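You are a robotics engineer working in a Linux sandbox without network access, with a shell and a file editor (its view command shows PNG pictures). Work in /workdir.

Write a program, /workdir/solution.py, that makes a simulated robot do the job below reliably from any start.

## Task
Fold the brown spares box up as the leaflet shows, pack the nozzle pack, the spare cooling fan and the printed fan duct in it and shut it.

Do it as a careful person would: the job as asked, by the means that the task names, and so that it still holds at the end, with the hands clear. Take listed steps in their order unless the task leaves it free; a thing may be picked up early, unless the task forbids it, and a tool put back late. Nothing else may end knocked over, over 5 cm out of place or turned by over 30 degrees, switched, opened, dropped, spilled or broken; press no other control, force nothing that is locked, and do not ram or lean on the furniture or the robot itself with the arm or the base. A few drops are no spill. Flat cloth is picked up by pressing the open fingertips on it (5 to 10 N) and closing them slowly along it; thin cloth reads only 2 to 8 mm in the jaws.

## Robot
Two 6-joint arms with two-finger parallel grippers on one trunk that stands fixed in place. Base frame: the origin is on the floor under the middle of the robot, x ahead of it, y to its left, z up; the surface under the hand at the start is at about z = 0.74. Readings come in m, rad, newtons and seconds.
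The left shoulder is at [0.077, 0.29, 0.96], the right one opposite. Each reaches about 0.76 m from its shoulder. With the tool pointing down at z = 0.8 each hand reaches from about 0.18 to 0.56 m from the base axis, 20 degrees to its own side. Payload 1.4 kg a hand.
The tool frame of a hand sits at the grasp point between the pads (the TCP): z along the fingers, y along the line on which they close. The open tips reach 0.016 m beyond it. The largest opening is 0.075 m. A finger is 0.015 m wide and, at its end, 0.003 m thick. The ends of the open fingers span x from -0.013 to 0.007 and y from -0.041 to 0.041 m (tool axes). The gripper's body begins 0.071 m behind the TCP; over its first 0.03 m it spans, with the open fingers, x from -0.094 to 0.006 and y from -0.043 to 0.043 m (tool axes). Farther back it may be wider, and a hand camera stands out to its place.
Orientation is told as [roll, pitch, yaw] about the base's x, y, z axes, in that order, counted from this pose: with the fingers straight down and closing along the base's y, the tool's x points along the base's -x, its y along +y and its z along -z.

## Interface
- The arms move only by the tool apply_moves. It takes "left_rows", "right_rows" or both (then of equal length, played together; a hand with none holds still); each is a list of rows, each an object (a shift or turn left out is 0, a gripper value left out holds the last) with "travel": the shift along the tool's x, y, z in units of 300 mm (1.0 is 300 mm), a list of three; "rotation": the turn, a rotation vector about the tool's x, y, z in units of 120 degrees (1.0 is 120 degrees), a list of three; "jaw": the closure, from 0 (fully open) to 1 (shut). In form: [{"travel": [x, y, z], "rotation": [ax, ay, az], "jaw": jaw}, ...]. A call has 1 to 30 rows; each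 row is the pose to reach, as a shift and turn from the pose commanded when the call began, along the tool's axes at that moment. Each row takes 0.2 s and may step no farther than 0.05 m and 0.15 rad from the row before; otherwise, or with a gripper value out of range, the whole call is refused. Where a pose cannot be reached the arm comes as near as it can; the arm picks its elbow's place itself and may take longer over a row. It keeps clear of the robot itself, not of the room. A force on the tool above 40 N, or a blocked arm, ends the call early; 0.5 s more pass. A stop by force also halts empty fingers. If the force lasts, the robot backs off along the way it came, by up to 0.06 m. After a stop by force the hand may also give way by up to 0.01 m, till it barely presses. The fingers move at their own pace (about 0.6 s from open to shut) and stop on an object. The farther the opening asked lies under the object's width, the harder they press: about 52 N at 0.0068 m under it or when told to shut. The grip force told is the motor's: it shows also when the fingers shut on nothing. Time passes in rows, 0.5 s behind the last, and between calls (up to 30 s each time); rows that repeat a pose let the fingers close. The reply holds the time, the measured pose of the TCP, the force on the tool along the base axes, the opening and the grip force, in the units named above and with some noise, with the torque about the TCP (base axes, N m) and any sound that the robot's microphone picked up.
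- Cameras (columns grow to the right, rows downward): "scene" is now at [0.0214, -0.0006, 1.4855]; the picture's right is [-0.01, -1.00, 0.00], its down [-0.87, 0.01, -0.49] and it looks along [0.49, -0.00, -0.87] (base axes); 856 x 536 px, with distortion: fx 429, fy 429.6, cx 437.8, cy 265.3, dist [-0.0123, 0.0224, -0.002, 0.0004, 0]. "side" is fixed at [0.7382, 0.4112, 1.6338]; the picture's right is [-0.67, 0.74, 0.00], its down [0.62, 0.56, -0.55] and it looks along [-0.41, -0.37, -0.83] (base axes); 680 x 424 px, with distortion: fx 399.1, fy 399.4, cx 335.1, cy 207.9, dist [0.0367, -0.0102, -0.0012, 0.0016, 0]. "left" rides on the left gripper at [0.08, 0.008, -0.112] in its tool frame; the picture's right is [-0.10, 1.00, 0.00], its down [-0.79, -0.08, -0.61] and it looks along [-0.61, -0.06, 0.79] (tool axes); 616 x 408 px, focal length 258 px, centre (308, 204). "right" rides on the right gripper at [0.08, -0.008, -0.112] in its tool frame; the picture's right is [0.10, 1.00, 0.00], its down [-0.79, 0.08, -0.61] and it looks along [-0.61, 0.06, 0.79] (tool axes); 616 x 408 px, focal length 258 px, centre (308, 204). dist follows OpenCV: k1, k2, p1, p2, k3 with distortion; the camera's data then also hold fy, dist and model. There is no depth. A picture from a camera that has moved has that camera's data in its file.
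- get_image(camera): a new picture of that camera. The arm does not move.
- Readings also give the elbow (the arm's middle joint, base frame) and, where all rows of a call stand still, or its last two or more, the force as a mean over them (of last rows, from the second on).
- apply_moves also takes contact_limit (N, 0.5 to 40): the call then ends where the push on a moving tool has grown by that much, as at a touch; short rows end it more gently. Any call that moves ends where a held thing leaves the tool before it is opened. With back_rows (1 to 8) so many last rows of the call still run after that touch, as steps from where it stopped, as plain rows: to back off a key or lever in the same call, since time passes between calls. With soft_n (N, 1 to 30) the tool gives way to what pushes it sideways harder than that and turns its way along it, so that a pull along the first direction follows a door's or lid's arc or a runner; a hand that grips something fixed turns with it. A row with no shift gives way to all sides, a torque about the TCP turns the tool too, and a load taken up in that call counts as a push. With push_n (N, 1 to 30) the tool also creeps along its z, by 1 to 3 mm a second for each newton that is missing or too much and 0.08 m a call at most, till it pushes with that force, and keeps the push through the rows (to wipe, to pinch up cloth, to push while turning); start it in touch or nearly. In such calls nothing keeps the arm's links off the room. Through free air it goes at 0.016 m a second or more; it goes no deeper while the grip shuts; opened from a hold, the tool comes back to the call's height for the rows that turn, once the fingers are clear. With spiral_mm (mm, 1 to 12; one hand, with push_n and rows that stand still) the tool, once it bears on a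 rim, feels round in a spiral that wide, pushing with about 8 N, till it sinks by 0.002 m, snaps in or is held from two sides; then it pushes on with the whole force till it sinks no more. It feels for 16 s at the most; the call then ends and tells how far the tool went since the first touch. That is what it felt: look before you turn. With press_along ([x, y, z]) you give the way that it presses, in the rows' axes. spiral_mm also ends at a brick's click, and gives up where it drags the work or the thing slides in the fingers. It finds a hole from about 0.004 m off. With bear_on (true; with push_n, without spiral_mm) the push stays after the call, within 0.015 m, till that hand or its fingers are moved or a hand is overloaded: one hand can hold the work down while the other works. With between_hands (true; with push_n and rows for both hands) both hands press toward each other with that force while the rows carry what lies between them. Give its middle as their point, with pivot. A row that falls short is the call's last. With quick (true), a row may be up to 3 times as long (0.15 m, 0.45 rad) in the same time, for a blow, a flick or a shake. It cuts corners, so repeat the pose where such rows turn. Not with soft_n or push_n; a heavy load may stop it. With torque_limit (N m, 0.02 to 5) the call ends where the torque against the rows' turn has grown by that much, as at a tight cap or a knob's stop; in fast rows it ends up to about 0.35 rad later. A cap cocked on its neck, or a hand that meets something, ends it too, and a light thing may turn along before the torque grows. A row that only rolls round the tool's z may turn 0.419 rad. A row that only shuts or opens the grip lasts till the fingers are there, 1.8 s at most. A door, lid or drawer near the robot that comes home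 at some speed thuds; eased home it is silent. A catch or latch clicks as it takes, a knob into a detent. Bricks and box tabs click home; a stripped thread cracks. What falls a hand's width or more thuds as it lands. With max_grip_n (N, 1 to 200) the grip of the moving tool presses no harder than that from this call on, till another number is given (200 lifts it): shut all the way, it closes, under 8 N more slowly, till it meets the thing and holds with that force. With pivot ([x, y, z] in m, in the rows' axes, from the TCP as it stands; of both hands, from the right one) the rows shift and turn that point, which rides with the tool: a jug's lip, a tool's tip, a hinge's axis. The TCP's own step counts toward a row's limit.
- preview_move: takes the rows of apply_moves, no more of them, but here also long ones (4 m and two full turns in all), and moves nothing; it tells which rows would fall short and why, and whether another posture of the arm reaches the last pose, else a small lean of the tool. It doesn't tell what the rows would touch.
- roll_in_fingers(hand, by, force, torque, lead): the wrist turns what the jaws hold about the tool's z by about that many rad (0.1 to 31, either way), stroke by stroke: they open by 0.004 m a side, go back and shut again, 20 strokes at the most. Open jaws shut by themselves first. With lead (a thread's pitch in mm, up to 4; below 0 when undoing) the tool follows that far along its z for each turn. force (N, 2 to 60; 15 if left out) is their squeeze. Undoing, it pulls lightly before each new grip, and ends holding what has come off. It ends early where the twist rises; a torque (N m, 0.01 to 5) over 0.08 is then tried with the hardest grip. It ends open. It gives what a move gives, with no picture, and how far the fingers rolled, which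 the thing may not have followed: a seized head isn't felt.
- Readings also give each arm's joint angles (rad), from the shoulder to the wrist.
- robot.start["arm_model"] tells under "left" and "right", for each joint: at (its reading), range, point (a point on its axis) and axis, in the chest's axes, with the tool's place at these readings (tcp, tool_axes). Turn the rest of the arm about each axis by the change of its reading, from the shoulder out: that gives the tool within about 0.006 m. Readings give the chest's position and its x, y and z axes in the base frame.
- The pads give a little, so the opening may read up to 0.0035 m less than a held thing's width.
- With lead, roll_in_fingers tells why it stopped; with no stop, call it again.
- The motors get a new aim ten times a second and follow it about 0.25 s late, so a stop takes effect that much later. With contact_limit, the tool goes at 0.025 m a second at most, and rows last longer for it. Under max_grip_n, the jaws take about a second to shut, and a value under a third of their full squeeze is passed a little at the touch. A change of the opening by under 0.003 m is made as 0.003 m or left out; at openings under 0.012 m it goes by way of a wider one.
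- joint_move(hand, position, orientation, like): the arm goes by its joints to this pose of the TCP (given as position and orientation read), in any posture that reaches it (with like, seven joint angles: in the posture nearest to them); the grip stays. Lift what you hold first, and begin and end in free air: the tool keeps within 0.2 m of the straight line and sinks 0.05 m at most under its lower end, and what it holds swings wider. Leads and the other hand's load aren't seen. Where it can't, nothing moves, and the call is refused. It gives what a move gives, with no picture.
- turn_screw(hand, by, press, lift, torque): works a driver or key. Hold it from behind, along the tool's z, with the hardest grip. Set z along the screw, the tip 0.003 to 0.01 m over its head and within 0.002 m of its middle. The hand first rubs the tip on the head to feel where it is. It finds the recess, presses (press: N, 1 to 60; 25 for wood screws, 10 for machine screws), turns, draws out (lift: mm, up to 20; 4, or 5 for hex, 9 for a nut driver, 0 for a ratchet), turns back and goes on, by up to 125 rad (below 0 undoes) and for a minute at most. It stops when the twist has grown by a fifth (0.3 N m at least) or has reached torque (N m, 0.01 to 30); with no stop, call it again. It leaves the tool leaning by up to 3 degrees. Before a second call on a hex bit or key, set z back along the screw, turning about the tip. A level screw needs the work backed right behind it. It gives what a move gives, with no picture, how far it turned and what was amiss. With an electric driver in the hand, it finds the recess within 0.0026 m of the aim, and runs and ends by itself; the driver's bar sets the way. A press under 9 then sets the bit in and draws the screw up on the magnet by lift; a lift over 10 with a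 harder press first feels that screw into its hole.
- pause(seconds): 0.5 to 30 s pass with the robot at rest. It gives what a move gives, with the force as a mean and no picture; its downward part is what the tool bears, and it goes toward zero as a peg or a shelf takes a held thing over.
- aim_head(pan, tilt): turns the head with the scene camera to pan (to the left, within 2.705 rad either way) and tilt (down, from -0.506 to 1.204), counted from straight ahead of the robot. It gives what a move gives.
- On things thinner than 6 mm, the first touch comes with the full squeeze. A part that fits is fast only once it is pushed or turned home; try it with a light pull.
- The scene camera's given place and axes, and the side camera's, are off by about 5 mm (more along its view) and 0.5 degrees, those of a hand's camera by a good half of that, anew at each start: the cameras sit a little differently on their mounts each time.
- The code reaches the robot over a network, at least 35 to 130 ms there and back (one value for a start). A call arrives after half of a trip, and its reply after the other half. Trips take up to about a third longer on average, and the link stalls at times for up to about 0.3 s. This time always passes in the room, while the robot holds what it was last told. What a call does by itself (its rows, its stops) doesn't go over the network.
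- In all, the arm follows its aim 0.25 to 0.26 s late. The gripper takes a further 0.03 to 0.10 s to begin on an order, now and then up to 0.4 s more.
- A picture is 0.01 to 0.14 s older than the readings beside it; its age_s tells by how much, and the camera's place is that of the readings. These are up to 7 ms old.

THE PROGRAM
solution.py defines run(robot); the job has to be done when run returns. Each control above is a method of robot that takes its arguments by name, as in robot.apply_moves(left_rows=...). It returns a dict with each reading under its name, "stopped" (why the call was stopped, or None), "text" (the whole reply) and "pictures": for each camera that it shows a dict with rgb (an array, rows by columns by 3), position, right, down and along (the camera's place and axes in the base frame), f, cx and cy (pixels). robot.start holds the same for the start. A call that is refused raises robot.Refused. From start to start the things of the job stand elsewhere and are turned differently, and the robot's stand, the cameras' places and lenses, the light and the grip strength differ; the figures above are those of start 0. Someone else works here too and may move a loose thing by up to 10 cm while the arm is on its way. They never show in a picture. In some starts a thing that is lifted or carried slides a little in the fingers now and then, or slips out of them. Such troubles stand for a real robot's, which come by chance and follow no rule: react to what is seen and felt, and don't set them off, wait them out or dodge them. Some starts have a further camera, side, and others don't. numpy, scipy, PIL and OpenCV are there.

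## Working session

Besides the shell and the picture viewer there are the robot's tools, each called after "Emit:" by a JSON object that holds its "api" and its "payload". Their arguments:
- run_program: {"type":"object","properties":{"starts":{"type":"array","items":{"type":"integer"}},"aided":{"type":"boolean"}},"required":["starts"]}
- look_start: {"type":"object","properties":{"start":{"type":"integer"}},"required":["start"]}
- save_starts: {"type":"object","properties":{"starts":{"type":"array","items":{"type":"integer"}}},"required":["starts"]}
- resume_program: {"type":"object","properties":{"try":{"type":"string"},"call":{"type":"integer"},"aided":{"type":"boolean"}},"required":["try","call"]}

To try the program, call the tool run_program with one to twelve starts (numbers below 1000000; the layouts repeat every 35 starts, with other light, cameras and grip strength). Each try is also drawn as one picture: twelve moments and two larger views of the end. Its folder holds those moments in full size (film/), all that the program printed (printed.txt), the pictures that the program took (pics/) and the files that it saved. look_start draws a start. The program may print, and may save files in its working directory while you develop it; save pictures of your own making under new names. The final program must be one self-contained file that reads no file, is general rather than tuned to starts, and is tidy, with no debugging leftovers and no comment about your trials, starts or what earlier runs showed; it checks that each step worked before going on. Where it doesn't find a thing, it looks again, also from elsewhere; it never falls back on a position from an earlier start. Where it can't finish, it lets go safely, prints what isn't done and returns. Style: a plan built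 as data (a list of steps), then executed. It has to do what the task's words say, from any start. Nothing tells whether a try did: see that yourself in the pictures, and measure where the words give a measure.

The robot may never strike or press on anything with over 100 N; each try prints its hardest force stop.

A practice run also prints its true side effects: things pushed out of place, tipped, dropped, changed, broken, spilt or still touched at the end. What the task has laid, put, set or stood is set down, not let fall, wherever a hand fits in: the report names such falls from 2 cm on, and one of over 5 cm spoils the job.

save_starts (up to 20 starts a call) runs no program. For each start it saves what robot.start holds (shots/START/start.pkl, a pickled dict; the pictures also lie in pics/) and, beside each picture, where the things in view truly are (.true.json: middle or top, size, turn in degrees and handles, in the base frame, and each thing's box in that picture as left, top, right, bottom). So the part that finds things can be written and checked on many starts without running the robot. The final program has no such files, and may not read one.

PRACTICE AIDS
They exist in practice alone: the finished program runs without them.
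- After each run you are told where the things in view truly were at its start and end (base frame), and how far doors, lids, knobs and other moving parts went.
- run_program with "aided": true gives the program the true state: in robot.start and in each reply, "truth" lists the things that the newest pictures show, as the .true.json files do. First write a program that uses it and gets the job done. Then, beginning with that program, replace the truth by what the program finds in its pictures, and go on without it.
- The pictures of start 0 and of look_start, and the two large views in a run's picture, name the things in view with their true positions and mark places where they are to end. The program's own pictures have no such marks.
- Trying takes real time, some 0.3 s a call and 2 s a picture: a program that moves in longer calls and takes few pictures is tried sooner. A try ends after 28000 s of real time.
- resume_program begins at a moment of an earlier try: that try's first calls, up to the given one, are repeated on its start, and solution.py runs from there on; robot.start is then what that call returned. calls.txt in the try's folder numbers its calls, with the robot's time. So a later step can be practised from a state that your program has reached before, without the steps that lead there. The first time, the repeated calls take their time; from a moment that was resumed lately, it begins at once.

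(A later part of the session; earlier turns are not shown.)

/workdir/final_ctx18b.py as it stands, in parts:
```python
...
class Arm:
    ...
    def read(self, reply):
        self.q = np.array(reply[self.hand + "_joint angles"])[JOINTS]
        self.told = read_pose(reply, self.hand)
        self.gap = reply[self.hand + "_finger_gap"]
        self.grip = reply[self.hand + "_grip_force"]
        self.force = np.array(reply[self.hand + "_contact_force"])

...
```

```bash
cd /workdir && sed -n 1601,2060p solution.py
```

```text
                                     pose(wide).changed(0.003 * crease.up), pose(wide).changed(-0.001 * crease.up),
                                     pose(wide, 22, 1.5 * flat)]})
        self.follow(0.002, 10, 0.006, **{hand: [pose(course[0], 22, flat)] * 3})
        rest, lean = rest_angle(course[-1][0]), course[-1][1]
        width, height = extent(self.box.folded(**{name: rest}))
        loose = (rest, 0.4 * lean, min(74, inset + max(width, 0) + 14))
        away = pose(loose).changed(crease.up * (max(height, length) + 15) / 1000)
        try:
            self.follow(0.006, 10, 0.005, **{hand: [pose(row, 22) for row in course[2:-1:3] + course[-1:]]})
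            self.wait(SETTING)
            eased = (0, lean, max(course[-1][2] + 6, 1000 * self.arms[hand].gap + 2))
            self.follow(**{hand: [pose(eased, 15), pose(loose, 12), pose(loose), away]})
        except Setback:
            eased = self.goal[hand].by(inner).changed(0.004 * crease.up, gap=OPEN)
            self.follow(**{hand: [eased, away.changed(0.01 * Z, gap=OPEN)]})
        self.belief.loosen(0.006, 2)
        if course[-1][0] > 130:
            self.belief.expect(10, **{ear: self.box[ear] for ear in moved_by(name)[1:]})
        return course[-1][0]

    def raise_panel(self, hand, name, length, rest, enough, inside=(3, 45), beyond=10, **options):
        """Pinch a panel up till it stays at an angle of enough or more, aiming at rest."""
        for _ in range(8):
            start = max(0.0, self.box[name])
            if start >= enough:
                return
            beyond += 6 * (start > enough - 12)
            inset = inside[0] if start < 9 else np.clip(63 - length * cos(start), *inside)
            insets = [inset] + [inset - less for less in (8, 16) if inset - less > inside[0]]
            peak = peak_for(rest) + beyond if rest < 92 or start > 50 else 105
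            peak = self.pinch(hand, name, length, peak, insets, **options)
            self.gauge(hand, name, min(start, 60), max(start, rest_angle(peak - 0.8 * beyond)))
        if self.box[name] < enough:
            raise Setback(f"the {name} does not stay up")

    def grip_card(self, hand, wide, shut):
        """Move in on a panel with the fingers apart and shut them on its faces."""
        self.follow(0.005, **{hand: [wide.changed(-0.03 * wide.R[:, 2]), wide]})
        self.follow(0.004, **{hand: [shut] * 3})
        if not 0.0007 < self.arms[hand].gap < 0.005:
            raise Setback("the fingers have missed the card")

    def ear_pose(self, name, angle, grip, gap, upright=False):
        """The hand with an ear between its pads; they right a side that sags."""
        side = "side" + name[-1]
        box = self.box.folded(**{name: angle, side: 88 if upright else max(self.box[side], 82)})
        return held(box, name, *grip, gap)

    def plan_ear(self, hand, name, peak, holds):
        """The grip on an ear's faces that turns it farthest, its angles and the arm's postures."""
        sx, sy = np.sign(PIVOT[INDEX[name], :2])
        ways, start = [], self.box[name]
        for pitch, flip in product((0, 12, -12, 24, -24), (1, -1)):
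            grip = (sx * 117, sy * 106), 90 + 90 * sx + pitch, flip
            for first in start + np.array([0, 12, 24, 30, 36]):
                angles = np.linspace(first, peak, int((peak - first) / 8) + 2)
                poses = [self.ear_pose(name, angle, grip, CARD) for angle in angles]
                postures, margins = self.rehearse(hand, poses, moved_by(name))
                if len(postures) > 2:
                    room = min(self.plan_pin(OTHER[hand], *holds, postures[::3])[0], 0.3)
                    angles = angles[:len(postures)]
                    score = angles[-1] + 20 * min(margins[-1], 0.3) - (first - start) / 4 - abs(pitch) / 5
                    ways.append((score + 30 * room + 1000 * min(room, 0), -len(ways), grip, angles, postures))
                    break
        if not ways:
            raise OutOfReach(f"the {hand} arm does not reach the {name}")
        return max(ways)[2:]

    def bend_ear(self, hand, name, peak):
        """Grip an ear by its faces and turn it inward while the other hand holds the box; returns the angle reached."""
        side, sx = "side" + name[-1], np.sign(PIVOT[INDEX[name], 0])
        holds = [(-sx * 55, -92, 1.4), (-sx * 72, -100, 1.4)], (-35, -45, -20)

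        def pose(angle, gap=0.0, back=0.0, upright=True):
            there = self.ear_pose(name, angle, grip, gap, upright)
            return there.changed(-back * there.R[:, 2], force=-2 * Z * (upright and not gap))

        for _ in range(3):
            start = self.box[name]
            grip, angles, postures = self.plan_ear(hand, name, peak, holds)
            wide = min(0.028 + (angles[0] - start) / 900 + max(0, 82 - self.box[side]) / 600, OPEN)
            self.go(hand, pose(angles[0], wide, 0.035, False))
            self.look(hand, suspects=[name])
            if abs(self.box[name] - start) < 7:
                break
        self.pin(OTHER[hand], holds[0], 10, holds[1], postures[::3])
        self.look(hand)
        self.grip_card(hand, pose(angles[0], wide, upright=False), pose(angles[0], upright=False))
        self.belief.unsettle(name)
        self.follow(**{hand: [pose(angle) for angle in angles]})
        if self.arms[hand].gap < 0.0007:
            raise Slipped(f"the {name} has left the fingers")
        self.wait(SETTING)
        rest = max(rest_angle(angles[-1]), angles[0])
        self.follow(**{hand: [pose(angle) for angle in np.linspace(angles[-1], rest, 6)]})
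        self.follow(**{hand: [pose(rest, 0.024)] * 3 + [pose(rest, 0.024, 0.035)]})
        self.unpin(OTHER[hand])
        self.park(OTHER[hand])
        self.belief.loosen(0.005, 2, 3)
        return angles[-1]

    def fold_ear(self, hand, name):
        side = "side" + name[-1]
        if all(self.box[ear] < 20 for ear in moved_by(side)[1:]):
            self.raise_panel(hand, side, 49.2, 89, 78, beyond=0, places=(0, 20, -20))
        for _ in range(4):
            rest = max(self.box[name], rest_angle(self.bend_ear(hand, name, peak_for(92))))
            if self.gauge(hand, name, rest - 17, rest) > 82:
                return
        raise Setback(f"the {name} does not stay in")

    def box_course(self):
        """The box on its way to lying square in its lane, within easy reach and clear of board and leaflet."""
        box, (inside, x, y) = self.box, self.lane
        middle = box.at(*BLANK_MIDDLE)
        rim = np.einsum("nij,nj->ni", box.turns[EDGE_PANEL], EDGE_POINT) + box.shifts[EDGE_PANEL]
        rim = (rim[::4] - middle) @ box.R
        xs, ys = self.table_edge + np.arange(inside, 0.3, 0.01), np.arange(0.08, 0.42, 0.01)
        grid, course = np.array(list(product(xs, ys, [middle[2]]))), []
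        handy = np.array([x, y + BLANK_MIDDLE[1] / 1000, middle[2]])
        for yaw in np.linspace(box.yaw, 0, int(abs(box.yaw) / 10) + 2)[1:]:
            R = about(Z, yaw)
            room = [block_distance(grid[:, None] + rim @ R.T, *self.room.blocks[name]) for name in ("board", "leaflet")]
            cost = norm((grid - handy) * (2, 1, 0)) + 30 * np.maximum(0.025 - np.min(room, (0, 2)), 0)
            course.append(Box(grid[cost.argmin()] - R @ BLANK_MIDDLE / 1000, R, box.angles))
        return course

    def sliding(self, course, name, along, pitch, flip):
        """The poses of a hand that has a side between its pads and takes the box along the course."""
        sx = AWAY[INDEX[name], 0]
        return [held(box, name, (sx * 119, along), 90 + 90 * sx + pitch, flip) for box in [self.box] + course]

    def plan_slide(self, hand, course):
        """The grip on a raised side that gets farthest along the course, and through how many poses it gets."""
        def worth(way):
            postures, margins = self.rehearse(hand, self.sliding(course, *way)) if self.box[way[0]] > 25 else ((), ())
            return len(postures) + min(margins[-1], 0.4) - abs(way[2]) / 300 - abs(way[1]) / 600 if postures else 0

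        way = max(product(("sideL", "sideR"), (0, 25, -25), (0, 20, -20, 35, -35), (1, -1)), key=worth)
        return way, int(worth(way) + 0.2)

    def slide_box(self, hand, course):
        """Grip a raised side and take the box along as much of the course as the arm can; returns whether it could."""
        way, count = self.plan_slide(hand, course)
        if count < 2:
            return False

        def opened(pose, back):
            return pose.changed(-back * pose.R[:, 2], gap=0.03)

        self.go(hand, opened(self.sliding(course, *way)[0], 0.04))
        self.look(hand)
        stroke = self.sliding(course, *way)[:count]
        self.grip_card(hand, opened(stroke[0], 0), stroke[0])
        self.follow(0.006, **{hand: [pose.changed(force=-Z) for pose in stroke[1:]]})
        self.follow(**{hand: [opened(stroke[-1], 0)] * 3 + [opened(stroke[-1], 0.04)]})
        self.belief.place(*course[count - 2].p[:2], course[count - 2].yaw, 0.008, 4)
        self.look(hand)
        return True

    def raise_handle(self, hand):
        """Raise a side, or raise it farther, for the hand to slide the box by."""
        handy = self.arms[hand].points[0] + 0.38 * X
        for name in sorted(("sideL", "sideR"), key=lambda s: norm(Crease(self.box, s).origin - handy) - self.box[s]):
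            start = self.box[name]
            with suppress(OutOfReach):
                self.raise_panel(hand, name, 49.2, 89, 60 if start < 50 else 80, beyond=6, places=(0, 25, -25))
            if self.box[name] > max(40, start):
                return
        raise Setback(f"the {hand} arm gets no hold on either side")

    def lay_box(self, hand, *lane):
        self.lane = lane
        for _ in range(8):
            course = self.box_course()
            if abs(self.box.yaw) < 5 and (abs(course[-1].p - self.box.p) < (0.012, 0.03, 1)).all():
                return
            if not self.slide_box(hand, course):
                self.raise_handle(hand)
        raise Setback("the box does not slide into place")

    def pin_pose(self, spot, yaw, lean, pitch):
        return Pose(self.box.at(*spot), self.box.R @ about(X, -lean) @ about(Z, yaw) @ about(Y, pitch) @ DOWN, 0.0)

    def plan_pin(self, hand, spots, leans, others=(), boxes=()):
        """The worth and the way of holding the box down on one of these spots (mm), moved in from the table's edge.

        The hand leans toward the lid by one of leans. It stays clear of the other arm in the postures others,
        and of the box as it will be in boxes.
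        """
        arm, others = self.arms[hand], [(q, 0.04) for q in others]
        spots = [(x + 1000 * max(0, self.table_edge + 0.022 - self.box.at(x, y, z)[0]), y, z) for x, y, z in spots]

        def worth(way):
            there = self.pin_pose(*way).changed(0.003 * Z)
            postures, margins = self.rehearse(hand, [there], ())
            if not postures:
                return -2
            q, (_, yaw, lean, pitch) = postures[0], way
            points, strain = balls(arm, q, 0.0), arm.straining(q, there.tip, -10 * Z, np.zeros(3))
            aloof = norm(points - there.tip) > 0.02
            room = min([self.room.clearance(hand, q, 0.0), self.room.apart(hand, q, 0.0, others, strain)]
                       + [(box.distance(points) - RADII)[aloof].min() + 0.01 for box in boxes])
            awkward = abs(pitch) + abs(lean - leans[0]) + abs(yaw) / 5
            return min(margins[0], 0.3) + 20 * min(room, 0.02) - awkward / 300

        return max((worth(way), way) for way in product(spots, range(-135, 181, 45), leans, (0, -15, -30, 15)))

    def look_ahead(self, hand, pose):
        """Look at the box from a little short of the pose, if there is room for that."""
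        other = self.arms[OTHER[hand]]
        for ahead in (pose.R[:, 2], self.box.R[:, 1]):
            short = pose.changed(-0.05 * ahead)
            postures = self.rehearse(hand, [short], ())[0]
            if postures and self.room.apart(hand, postures[0], short.gap, [(other.q, other.gap)]) > 0.005:
                with suppress(OutOfReach):
                    self.go(hand, short)
                    self.look(hand, share=0.3)
                return

    def pin(self, hand, spots, push, leans, others=(), boxes=()):
        """Hold the box down with the shut fingertips."""
        worth, way = self.plan_pin(hand, spots, leans, [*others, self.arms[OTHER[hand]].q], boxes)
        if worth < -0.05:
            raise OutOfReach(f"the {hand} hand finds no place to hold the box down")
        self.look_ahead(hand, self.pin_pose(*way).changed(0.05 * Z))
        aside = 0.0
        for _ in range(4):
            self.go(hand, self.pin_pose(*way).changed(0.04 * Z))
            self.look(hand, share=0.3)
            there = self.pin_pose(*way).changed(aside * self.box.R[:, 1])
            self.follow(0.005, **{hand: [there.changed(0.015 * Z), there.changed(-0.002 * Z),
                                         there.changed(force=-push * Z)]})
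            here = self.here(hand).changed(gap=0.0)
            if here.tip[2] > there.tip[2] - 0.012:
                return
            aside -= 0.003 * np.sign((here.tip - there.tip) @ self.box.R[:, 1])
            self.goal[hand] = here
            self.follow(0.005, **{hand: here.changed(0.09 * Z)})
            self.belief.loosen(0.006, 2)
        raise Setback(f"the {hand} hand slips off the box")

    def unpin(self, hand):
        there = self.goal[hand].changed(force=(0, 0, 0))
        self.follow(0.005, **{hand: [there, there.changed(0.02 * Z), there.changed(0.03 * Z - 0.04 * there.R[:, 2])]})

    def staple(self, hand):
        """Push the front wall upright with one finger, roll its inner wall down with the other and squeeze them."""
        wall = min(self.box["front"], 60)

        def poses(finger, lean, pitch):
            crease, out = Crease(self.box, "front", -15), []
            for w in (wall - 12, wall, 65, 77, 89):
                tilt, over = np.interp(w, (53, 89), (38, 28)), np.interp(w, (53, 89), (0.008, 0.012))
                tip = crease.at(55.6, w, -1.4) - over * crease.way(max(w, 90 - tilt))
                out.append(Pose(tip, crease.astride(90 - tilt, finger, pitch), 0.034, -finger))
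            for top, inner, reach, tilt, gap, inward, down in ((0, 112, 29, 28, 0.035, 2, 2),
                                                               (0, 128, 33, (28 + lean) / 2, 0.034, 1, 5),
                                                               (20, 132, 36, lean, 0.023, 0, 7)):
                tip = self.box.folded(front=89, top=top, inner=inner).at(-15, -124.7 - reach, -1.4, on="inner")
                R = crease.astride(90 - tilt, finger, pitch)
                out.append(Pose(tip, R, gap, finger, self.box.R @ (0, inward, -down)))
            out.append(Pose(crease.at(18, 90, 3), R, 0.008, force=-4 * Z))
            return [out[0].changed(0.06 * crease.way(52))] + out

        way = max(product((1, -1), (0, 10, 20), (-45, -35)),
                  key=lambda w: min(self.ease(hand, poses(*w)), 0.3) - w[1] / 100)
        self.go(hand, poses(*way)[0].changed(gap=0.05))
        self.look(hand)
        stroke = poses(*way)
        self.belief.unsettle("front", "top", "inner")
        self.follow(**{hand: stroke[:2]})
        for pose in stroke[2:-4]:
            self.insist(hand, pose, 4, 0.003)
        self.follow(0.002, **{hand: stroke[-4:-2]})
        self.wait(1)
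        self.follow(0.002, **{hand: stroke[-2:]})
        self.follow(0.003, bite=0.009, **{hand: [stroke[-1]] * 3})
        self.wait(3)
        self.unpin(OTHER[hand])
        loose = stroke[-1].changed(-0.004 * Z, gap=0.014, force=(0, 0, 0))
        self.follow(0.002, **{hand: [self.here(hand).changed(gap=0.014), loose]})
        self.belief.expect(3, sideL=89, sideR=89, fearL=90, fearR=90)
        self.belief.expect(4, **STAPLED)

    def press_ridge(self, hand):
        """Press the top of the roll down with the slanted edge of the shut fingers."""
        other = self.arms[OTHER[hand]]

        def pose(along, heading, lean):
            toward = self.box.R @ (cos(heading), sin(heading), 0)
            R = tool_axes(-Z * cos(lean) - toward * sin(lean), camera=-toward)
            return Pose(self.box.at(along, -63.5, 54), R, 0.0)

        def worth(way):
            postures, margins = self.rehearse(hand, [pose(*way)], ("front", "top", "inner", "fearL", "fearR"))
            if not postures:
                return -1
            strain = self.arms[hand].straining(postures[0], pose(*way).tip, -33 * Z, np.zeros(3))
            apart = self.room.apart(hand, postures[0], 0.0, [(other.q, other.gap)], strain)
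            room = min(self.room.clearance(hand, postures[0], 0.0), apart + 0.042, 0.03)
            return min(margins[0], 0.3) + 20 * room - way[0] / 1000

        way = max(product((55, 62, 69), range(50, 131, 20), (22,)), key=worth)
        there = pose(*way)
        back = there.changed(0.025 * Z + 0.04 * self.box.R[:, 1])
        holder, holding = OTHER[hand], self.goal[OTHER[hand]]

        def land():
            self.look(hand, self.guesses([ROLL, STAPLED]))
            self.belief.unsettle(*ROLL)
            spot = pose(*way)
            self.follow(0.004, **{hand: spot.changed(0.012 * Z)})
            spot = spot.changed((spot.tip - self.here(hand).tip) * (1, 1, 0) * self.arms[hand].adrift)
            self.follow(0.004, **{hand: [spot.changed(0.012 * Z), spot.changed(-0.002 * Z)]})
            return spot

        def land_again():
            here = self.here(hand).changed(0.003 * self.box.R[:, 1], gap=0.0)
            for stop in (here, here.changed((back.tip[2] - here.tip[2]) * Z + 0.01 * self.box.R[:, 1]), back):
                self.persist(hand, stop, 0.004)
            self.belief.loosen(0.004, 1.5)
            return land()

        def astray(inward=0.005):
            off = (self.here(hand).tip - pose(*way).tip) @ self.box.R
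            return off[1] > inward or off[2] < -0.014

        def press(push):
            for force in (push,) if self.goal[hand].force.any() else (8, 15, push):
                if not astray():
                    self.persist(hand, there.changed(-0.003 * Z, force=-force * Z), 0.003)
            self.wait(2)

        def close(gap):
            self.persist(holder, holding.changed(gap=gap), 0.002, 5)

        self.go(hand, back)
        there = land()
        press(22)
        for gap, push in ((0.0103, 26), (0.0095, 26), (0.0087, 28), (0.0079, 28), (0.0095, 32), (0.0087, 32)):
            if astray():
                close(0.014)
                there = land_again()
                press(22)
            close(gap)
            press(push)
            if "click" in self.heard:
                close(0.016)
                if astray(0.003):
                    there = land_again()
                press(30)
                break
        away = back.changed(self.box.R @ (0, 0.07, 0.04))
        self.follow(0.003, **{hand: [there, there.changed(0.012 * Z), back, away]})
        free = self.here(holder).changed(gap=0.03)
        if "click" not in self.heard:
            free = free.changed(-0.014 * self.box.R[:, 1], gap=OPEN)
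        self.follow(0.004, **{holder: [free] * 3 + [free.changed(0.06 * Z)]})

    def lift_lid(self, hand):
        """Lift the lid by its flap, so that the back wall's crease gives and a finger finds room behind the lid."""
        flap = self.box["flap"]
        if self.box["back"] > 22:
            return

        def stages(steepest):
            ways = np.linspace((self.box["back"], self.box["lid"]), (steepest - flap + 6, 6), 6)
            return [self.box.folded(back=b, lid=l, flap=min(flap, steepest - b - l)) for b, l in ways]

        def poses(steepest, *grip):
            return [held(box, "flap", *grip, CARD) for box in stages(steepest)]

        def worth(way):
            return min(self.ease(hand, poses(*way), moved_by("back")), 0.25) + way[0] / 300 - abs(way[2] + 90) / 500

        steepest, *grip = max(product((125, 115), [(0, 272), (-30, 272)], (-90, -75, -60, -105), (1, -1)), key=worth)
        postures = self.rehearse(hand, poses(steepest, *grip), moved_by("back"))[0]
        self.pin(OTHER[hand], [(0, -5, 1.4), (30, -10, 1.4), (-30, -10, 1.4)], 12, (-20, -30), postures[-1:])

        def pose(box, gap=0.0, back=0.0):
            there = held(box, "flap", *grip, gap)
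            return there.changed(-back * there.R[:, 2])

        self.go(hand, pose(self.box, 0.024, 0.035))
        self.look(hand)
        way = stages(steepest)
        self.belief.unsettle("back", "lid")
        self.grip_card(hand, pose(way[0], 0.024), pose(way[0]))
        self.follow(**{hand: [pose(box) for box in way[1:]]})
        self.wait(SETTING)
        rest = self.box.folded(back=rest_angle(way[-1]["back"]) - 6, lid=0)
        self.follow(**{hand: [pose(way[-2]), pose(rest)]})
        self.follow(**{hand: [pose(rest, 0.045)] * 3 + [pose(rest, 0.045, 0.04)]})
        self.unpin(OTHER[hand])
        self.belief.expect(6, back=rest["back"], lid=0, flap=flap)
        self.look(hand)
        if self.box["back"] < 20:
            raise Setback("the lid does not stay lifted")

    def sweep(self, hand, last):
        """Push the lid from behind till the back wall stands and the lid's crease is at the last angle."""
        back, lid = self.box["back"], min(self.box["lid"], last - 10)
        lever = np.interp(lid, (30, 45), (1, 0.4))      # a lid bent too far would catch its wings on the ears
        course = [(back, lid, 105 * lever), ((back + 90) / 2, lid + 3 * lever, 100 * lever),
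                  (88, lid + 8 * lever, 80 * lever), (90, max(lid + 8, min(last - 8, 42)), 52), (88, last, 46)]

        def poses(finger, pitch):
            out = []
            for k, (b, l, reach) in enumerate(course):
                reach = min(reach, (40 + 49 * cos(b)) / max(sin(b + l - 90), 0.1))    # rear finger behind the box
                tip = self.box.folded(back=b, lid=l).at(0, 118.1 + reach, -1.4, on="lid")
                R = Crease(self.box, "back").astride(np.interp(b + l, (40, 110), (40, 48)), finger, pitch)
                out.append(Pose(tip, R, 0.062 if k < 4 else 0.055, finger))
            behind = out[0].changed(self.box.R @ (0, 0.035, 0))
            return [behind.changed(self.box.R @ (0, 0.02, 0.04)), behind] + out

        way = max(product((1, -1), (0, -15, -30)),
                  key=lambda w: min(self.ease(hand, poses(*w), moved_by("back")), 0.3) + w[1] / 300)
        postures = self.rehearse(hand, poses(*way), moved_by("back"))[0]
        self.pin(OTHER[hand], [(0, -64.3, 50.4)], 10, (-45, -40), postures[-1:],
                 [self.box.folded(back=88, lid=angle) for angle in (last - 15, last)])
        self.go(hand, poses(*way)[0])
        stroke = poses(*way)
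        self.belief.unsettle("back", "lid")
        self.follow(**{hand: stroke[:4]})
        for pose in stroke[4:]:
            miss = self.insist(hand, pose, 4)
            if norm(miss) > 0.018:
                raise Setback("the lid does not give way")
        self.belief.expect(2, back=88)
        self.belief.expect(6, lid=last)

    def stand_lid(self, hand):
        self.sweep(hand, 38)
        self.wait(SETTING)
        here = self.goal[hand].changed(force=(0, 0, 0))
        self.follow(**{hand: here.changed(self.box.R @ (0, 0.13, 0.02))})
        self.unpin(OTHER[hand])
        self.belief.expect(6, back=47, lid=20)
        self.view(hand)
        self.look(hand)
        if self.box["back"] < 38:
            raise Setback("the back wall does not stay up")

    def tuck_flap(self, hand):
        """Push the flap's edge in over the front wall with the side of the fingers; the other hand shuts the lid."""
        pusher = OTHER[hand]
        out, block = self.goal[hand].changed(force=(0, 0, 0)), self.goal[pusher]

        def pitched(y, z, lean, pitch):
            return Pose(self.box.at(0, y, z), self.box.R @ about(X, lean) @ about(Y, pitch) @ DOWN, 0.0)

        paddle = partial(pitched, pitch=max((0, -10, -20, -30), key=lambda pitch: pitch / 300 + min(
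            self.ease(hand, [pitched(-100, 70, 15, pitch), pitched(-55, 63, 15, pitch)]), 0.25)))

        def cradle(lid, forward, down):
            tip = self.box.folded(back=89, lid=lid).at(0, 162, -1.4, on="lid")
            return block.changed(tip=tip, force=self.box.R @ (0, -forward, -down))
```

```bash
cd /workdir && sed -n 2061,2472p solution.py
```

```text
        def lid_angle():
            tip = self.here(pusher).by(block.finger).tip - Crease(self.box, "lid").origin
            return np.degrees(np.arctan2(norm(tip[:2] @ self.box.R[:2, 1:2]), tip[2] - CARD / 2))

        def feed(deeper, firmness):
            """Push the edge in with this depth (mm) and force (N) to spare; returns whether the lid then goes down."""
            self.follow(0.003, **{pusher: cradle(66, 0.5, 2.5), hand: paddle(-88, 74, 15)})
            for y, z, push in ((-72, 68, 1), (deeper - 61, 64, 1.5)):
                self.follow(0.003, **{pusher: cradle(66, push, 2.5)})
                self.insist(hand, paddle(y, z, 17), 5, 0.003)
            self.insist(hand, paddle(deeper - 60, 57, 17), 5, 0.003)
            rubbing = self.goal[hand].changed(force=self.goal[hand].force + firmness * self.box.R[:, 1])
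            for down in (5, 7, 9, 12, 15, 18):
                self.follow(0.003, **{pusher: cradle(72, 1.5, down), hand: rubbing})
                self.follow(0.004, **{hand: [rubbing.changed(self.box.R[:, 0] * by) for by in (0.012, -0.012, 0)]})
                if lid_angle() > 79:
                    return True
                if (rubbing.tip - self.here(hand).tip) @ self.box.R[:, 1] > 0.008:
                    break
            self.follow(0.003, **{pusher: cradle(56, 0.5, 1)})
            self.follow(0.003, **{hand: paddle(-100, 70, 15)})
            return False

        self.follow(0.005, **{pusher: cradle(66, 0.5, 2.5)})
        self.follow(0.005, **{hand: [out, out.changed(self.box.R @ (0, -0.03, 0.012)), paddle(-100, 70, 15)]})
        with suppress(Setback):
            self.look(hand)
        self.belief.unsettle("back", "lid")
        if not any(feed(*spare) for spare in ((0, 1), (2.5, 2), (5, 3))):
            raise Setback("the flap does not go in")
        self.follow(0.004, **{hand: paddle(-92, 66, 25), pusher: cradle(82, 0, 6)})
        for down in (6, 8, 10, 12):
            self.persist(pusher, cradle(90, 0, down), 0.002)
            if lid_angle() > 89:
                break
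        self.wait(SETTING)
        free = self.here(pusher).by(block.finger)
        for pose in (free, free.changed(0.004 * Z, gap=OPEN), free.changed(self.box.R @ (0, 0.05, 0.04), gap=OPEN)):
            self.persist(pusher, pose, 0.003)
# ---------------------------------------------------------------- packing

# Place on the box's floor (mm), and the yaws in the box that suit each spare.
BERTHS = {PACK: ((0, -19), (0, 180)), FAN: ((31, 35), (0, 90, 180, 270)), DUCT: ((-31, 35), (0, 90, 180, 270))}
HOLD = 12             # newtons with which a spare is gripped


def grip_on(name, foot, yaw, side, pitch, play=0.0, skew=0.0, short=0.0):
    """The fingertips at a spare's foot or short of it, closing along its y (side 0, 180) or its x (side 90, 270)."""
    width = np.ptp(SPARES[name], axis=0)[0 if side % 180 else 1]
    if name == DUCT and side % 180:
        foot, width = foot + about(Z, yaw) @ (0, 0.014, 0), 0.028
    facing = about(Z, yaw + side + skew)
    return Pose(foot + facing @ (-short, 0, 0.006 * sin(-pitch)), facing @ about(Y, pitch) @ DOWN,
                min(width + play, OPEN))


def above(pose, height=0.06):
    return pose.changed(height * (Z - 0.4 * pose.R[:, 2]))


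class Packer(Folder):
    """Puts the spares in the box."""

    def room_for(self, name, place, other):
        """How far a spare would be from the other one if it lay at this place in the box (mm)."""
        outline = SPARES[name][SPARES[name][:, 2] == 0] * 1000
        rim = np.vstack([outline, (outline + np.roll(outline, 1, 0)) / 2, [[0, 0, 0]]])
        points = np.array([self.box.at(*point) for point in rim + (*place, 8)])
        return block_distance(points, *self.room.blocks[other]).min()

    def berths(self, name):
        """Where in the box a spare is to lie: at its own place, or the nearest one that is free."""
        wanted, yaws = BERTHS[name]

        def cost(place):
            room = min([0.007] + [self.room_for(name, place, other) for other in self.stowed])
            return norm(np.subtract(place, wanted)) / 1000 - 20 * room

        length, width = SPARES[name].max(0)[:2] * 1000
        grid = product(np.linspace(length - 55, 55 - length, 9), np.linspace(width - 45, 35, 11))
        place = min([wanted, *grid], key=cost)
        return [(self.box.at(*place, 1.4), self.box.yaw + yaw) for yaw in yaws]

    def halts(self, hand):
        """Free places within easy reach where a spare can be set down to be gripped anew."""
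        shoulder, places = self.arms[hand].points[0], []
        for radius, bearing in product((0.42, 0.47, 0.37), range(-15, 46, 6)):
            foot = self.ground(shoulder + about(Z, bearing * -np.sign(shoulder[1])) @ X * radius)
            rim = foot + 0.045 * np.array([(cos(a), sin(a), 0.1) for a in range(0, 360, 45)])
            level = all(self.ground(point)[2] == foot[2] for point in rim) and rim[:, 0].min() > self.table_edge
            room = [block_distance(foot, *block) for key, block in self.room.blocks.items() if key != "board"]
            if level and min(self.box.distance(foot), *room) > 0.06:
                places += [(foot, bearing * -np.sign(shoulder[1]) + yaw) for yaw in range(0, 360, 90)]
        return places[:16]

    def best_setting(self, hand, name, side, pitch, places):
        """How well, where among places and at what pitch a spare gripped in this way can be set down."""
        def worth(way):
            pose = grip_on(name, *places[way[0]], side, way[1], 0.008)
            ease = self.ease(hand, [above(pose, 0.07), pose.changed(0.006 * Z)], ())
            return min(ease, 0.2) + 1 - (way[1] - pitch) / 60 if ease else 0

        way = max(product(range(len(places)), (pitch, pitch + 12)), key=worth)
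        return worth(way), *way

    def plan_move(self, hand, name, places, skews=(0,), short=0.0):
        """Side, pitch, skew and shortfall of the grip that takes a spare to one of the places most easily, or None."""
        ways = []
        for side, pitch, skew in product((0, 90, 180, 270), (-15, -30, -45, -52), skews):
            pose = grip_on(name, *self.spares[name], side, pitch, 0.024, skew, short)
            ease = self.ease(hand, [above(pose), pose.changed(0.006 * Z)], ())
            setting = ease and self.best_setting(hand, name, side, pitch, places)[0]
            if setting:
                narrow = name == DUCT and side % 180 > 0
                score = min(ease, 0.2) + setting + pitch / 400 - abs(skew) / 200 + 0.05 * narrow
                ways.append((score, side, pitch, skew, short))
        return max(ways)[1:] if ways else None

    def sight(self, hand, name, near):
        """Find a spare by the hand's camera, one in the box from high above; returns how much higher it seems."""
        inside = self.box.distance(near) < 0.01
        if inside:
            self.view(hand)
        camera = self.look(hand) if inside else self.picture(hand)
        if not self.find_spare(name, camera, near, 0.14, 0.001):
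            raise Setback(f"the {name} is not where it should be")
        return 0.0 if inside else self.range_spare(name, camera)

    def take_spare(self, hand, name):
        """Grip a spare and lift it; returns whether it is gripped squarely."""
        for _ in range(4):
            self.room.blocks.pop(name, None)
            grip = self.plan_move(hand, name, self.berths(name))
            for short in (0.0, 0.008, 0.016, 0.03):
                grip = grip or self.plan_move(hand, name, self.halts(hand), (0, 20, -20), short)
            if not grip:
                raise Setback(f"the {hand} arm does not reach the {name}")
            (side, pitch, skew, short), (foot, yaw) = grip, self.spares[name]
            self.go(hand, above(grip_on(name, foot, yaw, side, pitch, 0.05, skew, short)))
            rise = self.sight(hand, name, foot)
            found, turned = self.spares[name]
            turned = (turned - yaw + ALIKE[name] / 2) % ALIKE[name] - ALIKE[name] / 2
            if norm(found - foot) < (0.005 if short else 0.025) and abs(turned) < 20:
                break
        else:
            raise Setback(f"the {name} does not stay in one place")
        self.room.blocks.pop(name)
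        pose = partial(grip_on, name, found + 0.7 * rise * Z, yaw + turned, side, pitch, skew=skew, short=short)
        wide = pose(0.026)
        self.follow(0.005, **{hand: [above(wide), above(wide, 0.03)] + [wide.changed(z * Z) for z in (0.004, -0.001)]})
        self.follow(0.003, HOLD, 0.02, **{hand: [pose(-0.008)] * 4})
        if self.arms[hand].gap < pose(-0.014).gap:
            raise Setback(f"the fingers have missed the {name}")
        self.carrying = name, side, pitch
        self.follow(0.006, HOLD, OPEN, **{hand: [pose(-0.008).changed(0.015 * Z), above(pose(-0.008))]})
        return not (skew or short)

    def set_spare_down(self, hand, find_places):
        """Set the spare in the fingers down at one of the places that find_places gives, if the arm can."""
        (name, side, pitch), places = self.carrying, find_places()
        worth, choice, pitch = self.best_setting(hand, name, side, pitch, places)
        if not worth:
            return False

        def pose(play):
            return grip_on(name, *places[choice], side, pitch, play)

        self.go(hand, above(pose(0), 0.07).changed(gap=0.0))
        if self.box.distance(pose(0).tip) < 0.01:
            self.room.laden = hand
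            try:
                self.look(hand)
            finally:
                self.room.laden = None
            places = find_places()
        if self.arms[hand].gap < 0.012:
            raise Slipped(f"the {name} has left the fingers")
        there = pose(-0.008)
        clear = there.changed(-0.3 * max(0, (places[choice][0] - self.box.p) @ self.box.R[:, 1]) * self.box.R[:, 1])
        self.follow(0.005, HOLD, OPEN, **{hand: [above(clear, 0.065), clear.changed(0.025 * Z),
                                                 there.changed(0.006 * Z), there.changed(-0.002 * Z)]})
        loose, self.carrying = pose(0).changed(gap=min(self.arms[hand].gap + 0.01, OPEN)), None
        self.follow(0.002, **{hand: [loose] * 3})
        self.follow(0.005, **{hand: [above(loose, 0.02), above(loose, 0.07)]})
        self.note_spare(name, *places[choice])
        return True

    def spot_of(self, foot):
        """The point of the box's floor (mm) that is nearest to a point in the room."""
        return np.r_[(foot - self.box.p) @ self.box.R[:, :2] * 1000, 1.4]

    def packed(self, name):
        """Whether a spare lies in the box, clear of where the wings and the flap will be."""
        foot, yaw = self.spares[name]
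        corners = (SPARES[name] @ about(Z, yaw).T + foot - self.box.p) @ self.box.R
        if abs(corners[:, 0]).max() < 0.076 and corners[:, 1].min() > -0.057 and corners[:, 1].max() < 0.082:
            self.stowed[name] = self.spot_of(foot), yaw - self.box.yaw
        return name in self.stowed

    def in_the_way(self, name):
        """Whether a spare in the box lies where the hand or a later spare needs the room."""
        later = [other for other in BERTHS if other != name and other not in self.stowed]
        return (self.spot_of(self.spares[name][0])[1] < BERTHS[name][0][1] - 20
                or any(self.room_for(other, BERTHS[other][0], name) < 0.003 for other in later))

    def nudge(self, hand, name):
        """Drag a spare that lies in the box toward its place, with the shut fingertips pressed on its top."""
        (foot, yaw), berth = self.spares[name], self.berths(name)[0][0]
        self.room.blocks.pop(name, None)
        self.park(OTHER[hand])
        self.pin(hand, [(*self.spot_of(foot)[:2], 1.4 + 1000 * SPARES[name][:, 2].max())], 4, (0, -15, 15))
        shift = np.clip((berth - foot) * (1, 1, 0), -0.02, 0.02)
        self.follow(0.004, **{hand: self.goal[hand].changed(shift, force=2 * unit(shift) - 4 * Z)})
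        self.unpin(hand)
        self.park(hand)
        self.note_spare(name, foot + shift, yaw)
        self.belief.loosen(0.006, 2)

    def carry(self, hand, name):
        """Take a spare to the box, or else to where it can be gripped better."""
        squarely = self.carrying or self.take_spare(hand, name)
        if not (squarely and self.set_spare_down(hand, partial(self.berths, name))
                or self.set_spare_down(hand, partial(self.halts, hand))):
            raise Setback(f"the {hand} arm finds no place for the {name}")

    def pack(self, hand, name):
        nudges = 0
        for _ in range(7):
            if self.carrying or (abs(self.spot_of(self.spares[name][0])[:2]) > (85, 68)).any():
                self.carry(hand, name)
            elif (nudges > 2 or not self.in_the_way(name)) and self.packed(name):
                return
            else:
                self.nudge(OTHER[hand], name)
                nudges += 1
            self.sight(hand, name, self.spares[name][0])
        if not self.packed(name):
            raise Setback(f"the {name} is not in the box")


# ---------------------------------------------------------------- the job

class Job(Packer):

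    def raise_side(self, hand, name):
        if self.box[name] < 25:
            self.lay_box(hand, *self.lane)
        self.raise_panel(hand, name, 49.2, 89, 84, beyond=6, places=(0, 20, -20))

    def crease_inner_wall(self, enough=47):
        self.raise_panel("left", "inner", 46.8, 54, enough, (3, 41), 0, places=(0, -15, 15, -30, 30))

    def curl_inner_wall(self):
        for _ in range(4):
            self.crease_inner_wall(44)
            if self.box["inner"] > 85:
                return
            self.pinch("left", "inner", 46.8, 170, [53], range(-20, 21, 5), 30)
            self.gauge("left", "inner", 32, 93)
        if self.box["inner"] <= 85:
            raise Setback("the inner wall does not curl")

    def raise_front_wall(self, enough=47):
        for _ in range(6):
            start = self.box["front"]
            if start > enough:
                return
            inset = np.interp(start, (0, 26, 33), (12, 16, 22))
            peak = self.pinch("left", "front", 56, 89, [inset], (-20, -25, -15, -30), 50)
            self.belief.expect(6, top=self.box["top"], inner=self.box["inner"])
            self.gauge("left", "front", start, rest_angle(peak))
        if self.box["front"] <= enough:
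            raise Setback("the front wall does not stay up")

    def rolled(self):
        return self.box["front"] > 84 and "click" in self.heard

    def lock_roll(self):
        if not self.rolled():
            self.raise_front_wall(42)
            self.pin("left", [(0, 100, 1.4), (0, 150, 1.4), (-40, 150, 1.4)], 10, (15, 0))
            self.heard = ""
            self.staple("right")
            self.press_ridge("left")
            self.park("right")
            self.view()
            self.belief.loosen(0.006, 2)
            self.look("left", self.guesses(ROLL_CHOICES))
        if not self.rolled():
            raise Setback("the tabs are not in their slots")
        self.belief.lock("front", "top", "inner", "sideL", "sideR", "fearL", "fearR")

    def card_outside(self, camera):
        """The area (m2) over which card shows beyond the outline of the shut box."""
        view = TopView(camera, self.box.at(0, 0, 50), (0.125, 0.11), 0.001, self.room.hides)
        covered = self.box.folded(**SHUT).cast(camera.p, view.points.reshape(-1, 3))[0] >= 0
        covered = view.around(covered.reshape(view.seen.shape), 0.004)
        beneath = camera.p + (view.points - camera.p) * (camera.p[2] - TABLE) / (camera.p - view.middle)[2]
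        plain = (block_distance(beneath, *self.room.blocks["board"]) > 0.025) & (beneath[..., 0] > self.table_edge)
        return (view.seen & view.shows_card() & plain & ~covered).sum() * view.pitch ** 2

    def shut_lid(self):
        if self.box["back"] + self.box["lid"] < 165:
            self.sweep("left", 66)
            self.tuck_flap("right")
        self.park("left")
        self.view("right")
        self.belief.loosen(0.008, 3)
        outside = self.card_outside(self.look("right", self.guesses([SHUT])))
        if outside > 0.0003:
            self.belief.unsettle("back", "lid")
            raise Setback("the lid is not shut with its wings and flap inside")
        self.park()

    def let_go(self):
        """Take both hands off the work and out of the way; a spare in the fingers stays there."""
        for hand in HANDS:
            here = self.here(hand)
            gap = 0.0 if self.carrying and hand == "right" else min(here.gap + 0.015, OPEN)
            free = here.changed(0.003 * Z, gap=gap)
            with suppress(Setback):
                self.follow(0.004, HOLD, **{hand: [free] * 3 + [free.changed(-0.04 * free.R[:, 2]), above(free, 0.07)]
                                            if here.tip[2] < TABLE + 0.2 else free})
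        for hand in HANDS:
            with suppress(Setback):
                self.park(hand)
        self.park()
        if self.arms["right"].gap < 0.012:
            self.carrying = None

    def recover(self, nearer):
        """Let go, find everything anew and put the box back in its lane, or a little nearer than that."""
        self.let_go()
        self.refind_box()
        self.search("leaflet or the board", self.find_surroundings)
        for name in SPARES:
            if name in self.stowed:
                self.note_spare(name, self.box.at(*self.stowed[name][0]), self.box.yaw + self.stowed[name][1])
            elif not (self.carrying and self.carrying[0] == name):
                self.search(name, partial(self.find_spare, name, reach=0.45))
        if self.lane and self.box["lid"] < 50:
            astray = abs(self.box.yaw) > 12 or (abs(self.box_course()[-1].p - self.box.p) > (0.02, 0.04, 1)).any()
            if nearer and not astray:
                self.lane = np.maximum(np.subtract(self.lane, (0.008, 0.012, 0)), 0.06)
                self.slide_box("left", self.box_course())
            if nearer or astray:
                self.lay_box("left", *self.lane)
                self.park("left")

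    def give_up(self):
        with suppress(Setback, self.robot.Refused):
            if self.carrying:
                self.set_spare_down("right", partial(self.halts, "right"))
        with suppress(Setback, self.robot.Refused):
            self.let_go()


PLAN = [
    ("find the things", Job.survey),
    ("gauge the left arm", Job.calibrate, "left"),
    ("look again", Job.survey),
    ("raise one side", Job.raise_handle, "left"),
    ("lay the box ready", Job.lay_box, "left", 0.108, 0.41, 0.21),
    ("clear the way", Job.park, "left"),
    ("gauge the right arm", Job.calibrate, "right"),
    ("raise the near side", Job.raise_side, "left", "sideL"),
    ("raise the far side", Job.raise_side, "left", "sideR"),
    ("crease the inner wall", Job.crease_inner_wall),
    ("draw the box near", Job.lay_box, "left", 0.075, 0.41, 0.21),
    ("fold the near front ear in", Job.fold_ear, "left", "fearL"),
    ("set the box back from the table's edge", Job.lay_box, "left", 0.09, 0.41, 0.21),
    ("fold the far front ear in", Job.fold_ear, "left", "fearR"),
    ("fold the far back ear in", Job.fold_ear, "left", "bearR"),
    ("fold the near back ear in", Job.fold_ear, "left", "bearL"),
    ("curl the inner wall", Job.curl_inner_wall),
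    ("raise the front wall", Job.raise_front_wall),
    ("lay the box between the arms", Job.lay_box, "left", 0.105, 0.405, 0.14),
    ("roll the front wall over till its tabs click", Job.lock_roll),
    ("crease the flap", Job.raise_panel, "left", "flap", 39.8, 55, 49),
    *[("fold a wing in", partial(Job.raise_panel, beyond=3, places=(0, 10, -10)), "left", wing, 40.5, 95, 90)
      for wing in ("wingL", "wingR")],
    ("lift the lid", Job.lift_lid, "left"),
    ("stand the back wall up", Job.stand_lid, "left"),
    ("clear the way", Job.park, "left"),
    *[("pack the " + name, Job.pack, "right", name) for name in BERTHS],
    ("shut the lid", Job.shut_lid),
]


def carry_out(job, label, action, *arguments):
    """Take one step of the plan, starting anew from a fresh look after a setback; returns whether it worked."""
    setbacks = []
    while len(setbacks) < 6:
        try:
            if setbacks:
                job.recover(nearer=isinstance(setbacks[-1], OutOfReach))
            action(job, *arguments)
            return True
        except (Setback, job.robot.Refused) as setback:
            print(f"{label}: {setback}")
            setbacks.append(setback)
    return False


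def run(robot):
    job = Job(robot)
    for done, step in enumerate(PLAN):
        if not carry_out(job, *step):
            job.give_up()
            print("Not done: " + "; ".join(label for label, *_ in PLAN[done:]))
            return
    print("The box is folded, packed and shut.")
```

```bash
cd /workdir && printf '\n\n' >> src/60_fold.py && ./final.py && diff final_ctx18b.py solution.py; python3 tmp/unused.py; python3 - <<'E'
import ast
print(ast.dump(ast.parse(open('/workdir/solution.py').read()))==ast.dump(ast.parse(open('/workdir/final_ctx18b.py').read())))
E
cp solution.py final_ctx19a.py; grep -nE "open\(|truth|pickle|import os|import sys" solution.py
```

```text
2475 lines; longest 120 ; over 120: 0
2099a2100,2101
> 
> 
def run 2467
undefined set()
True
```

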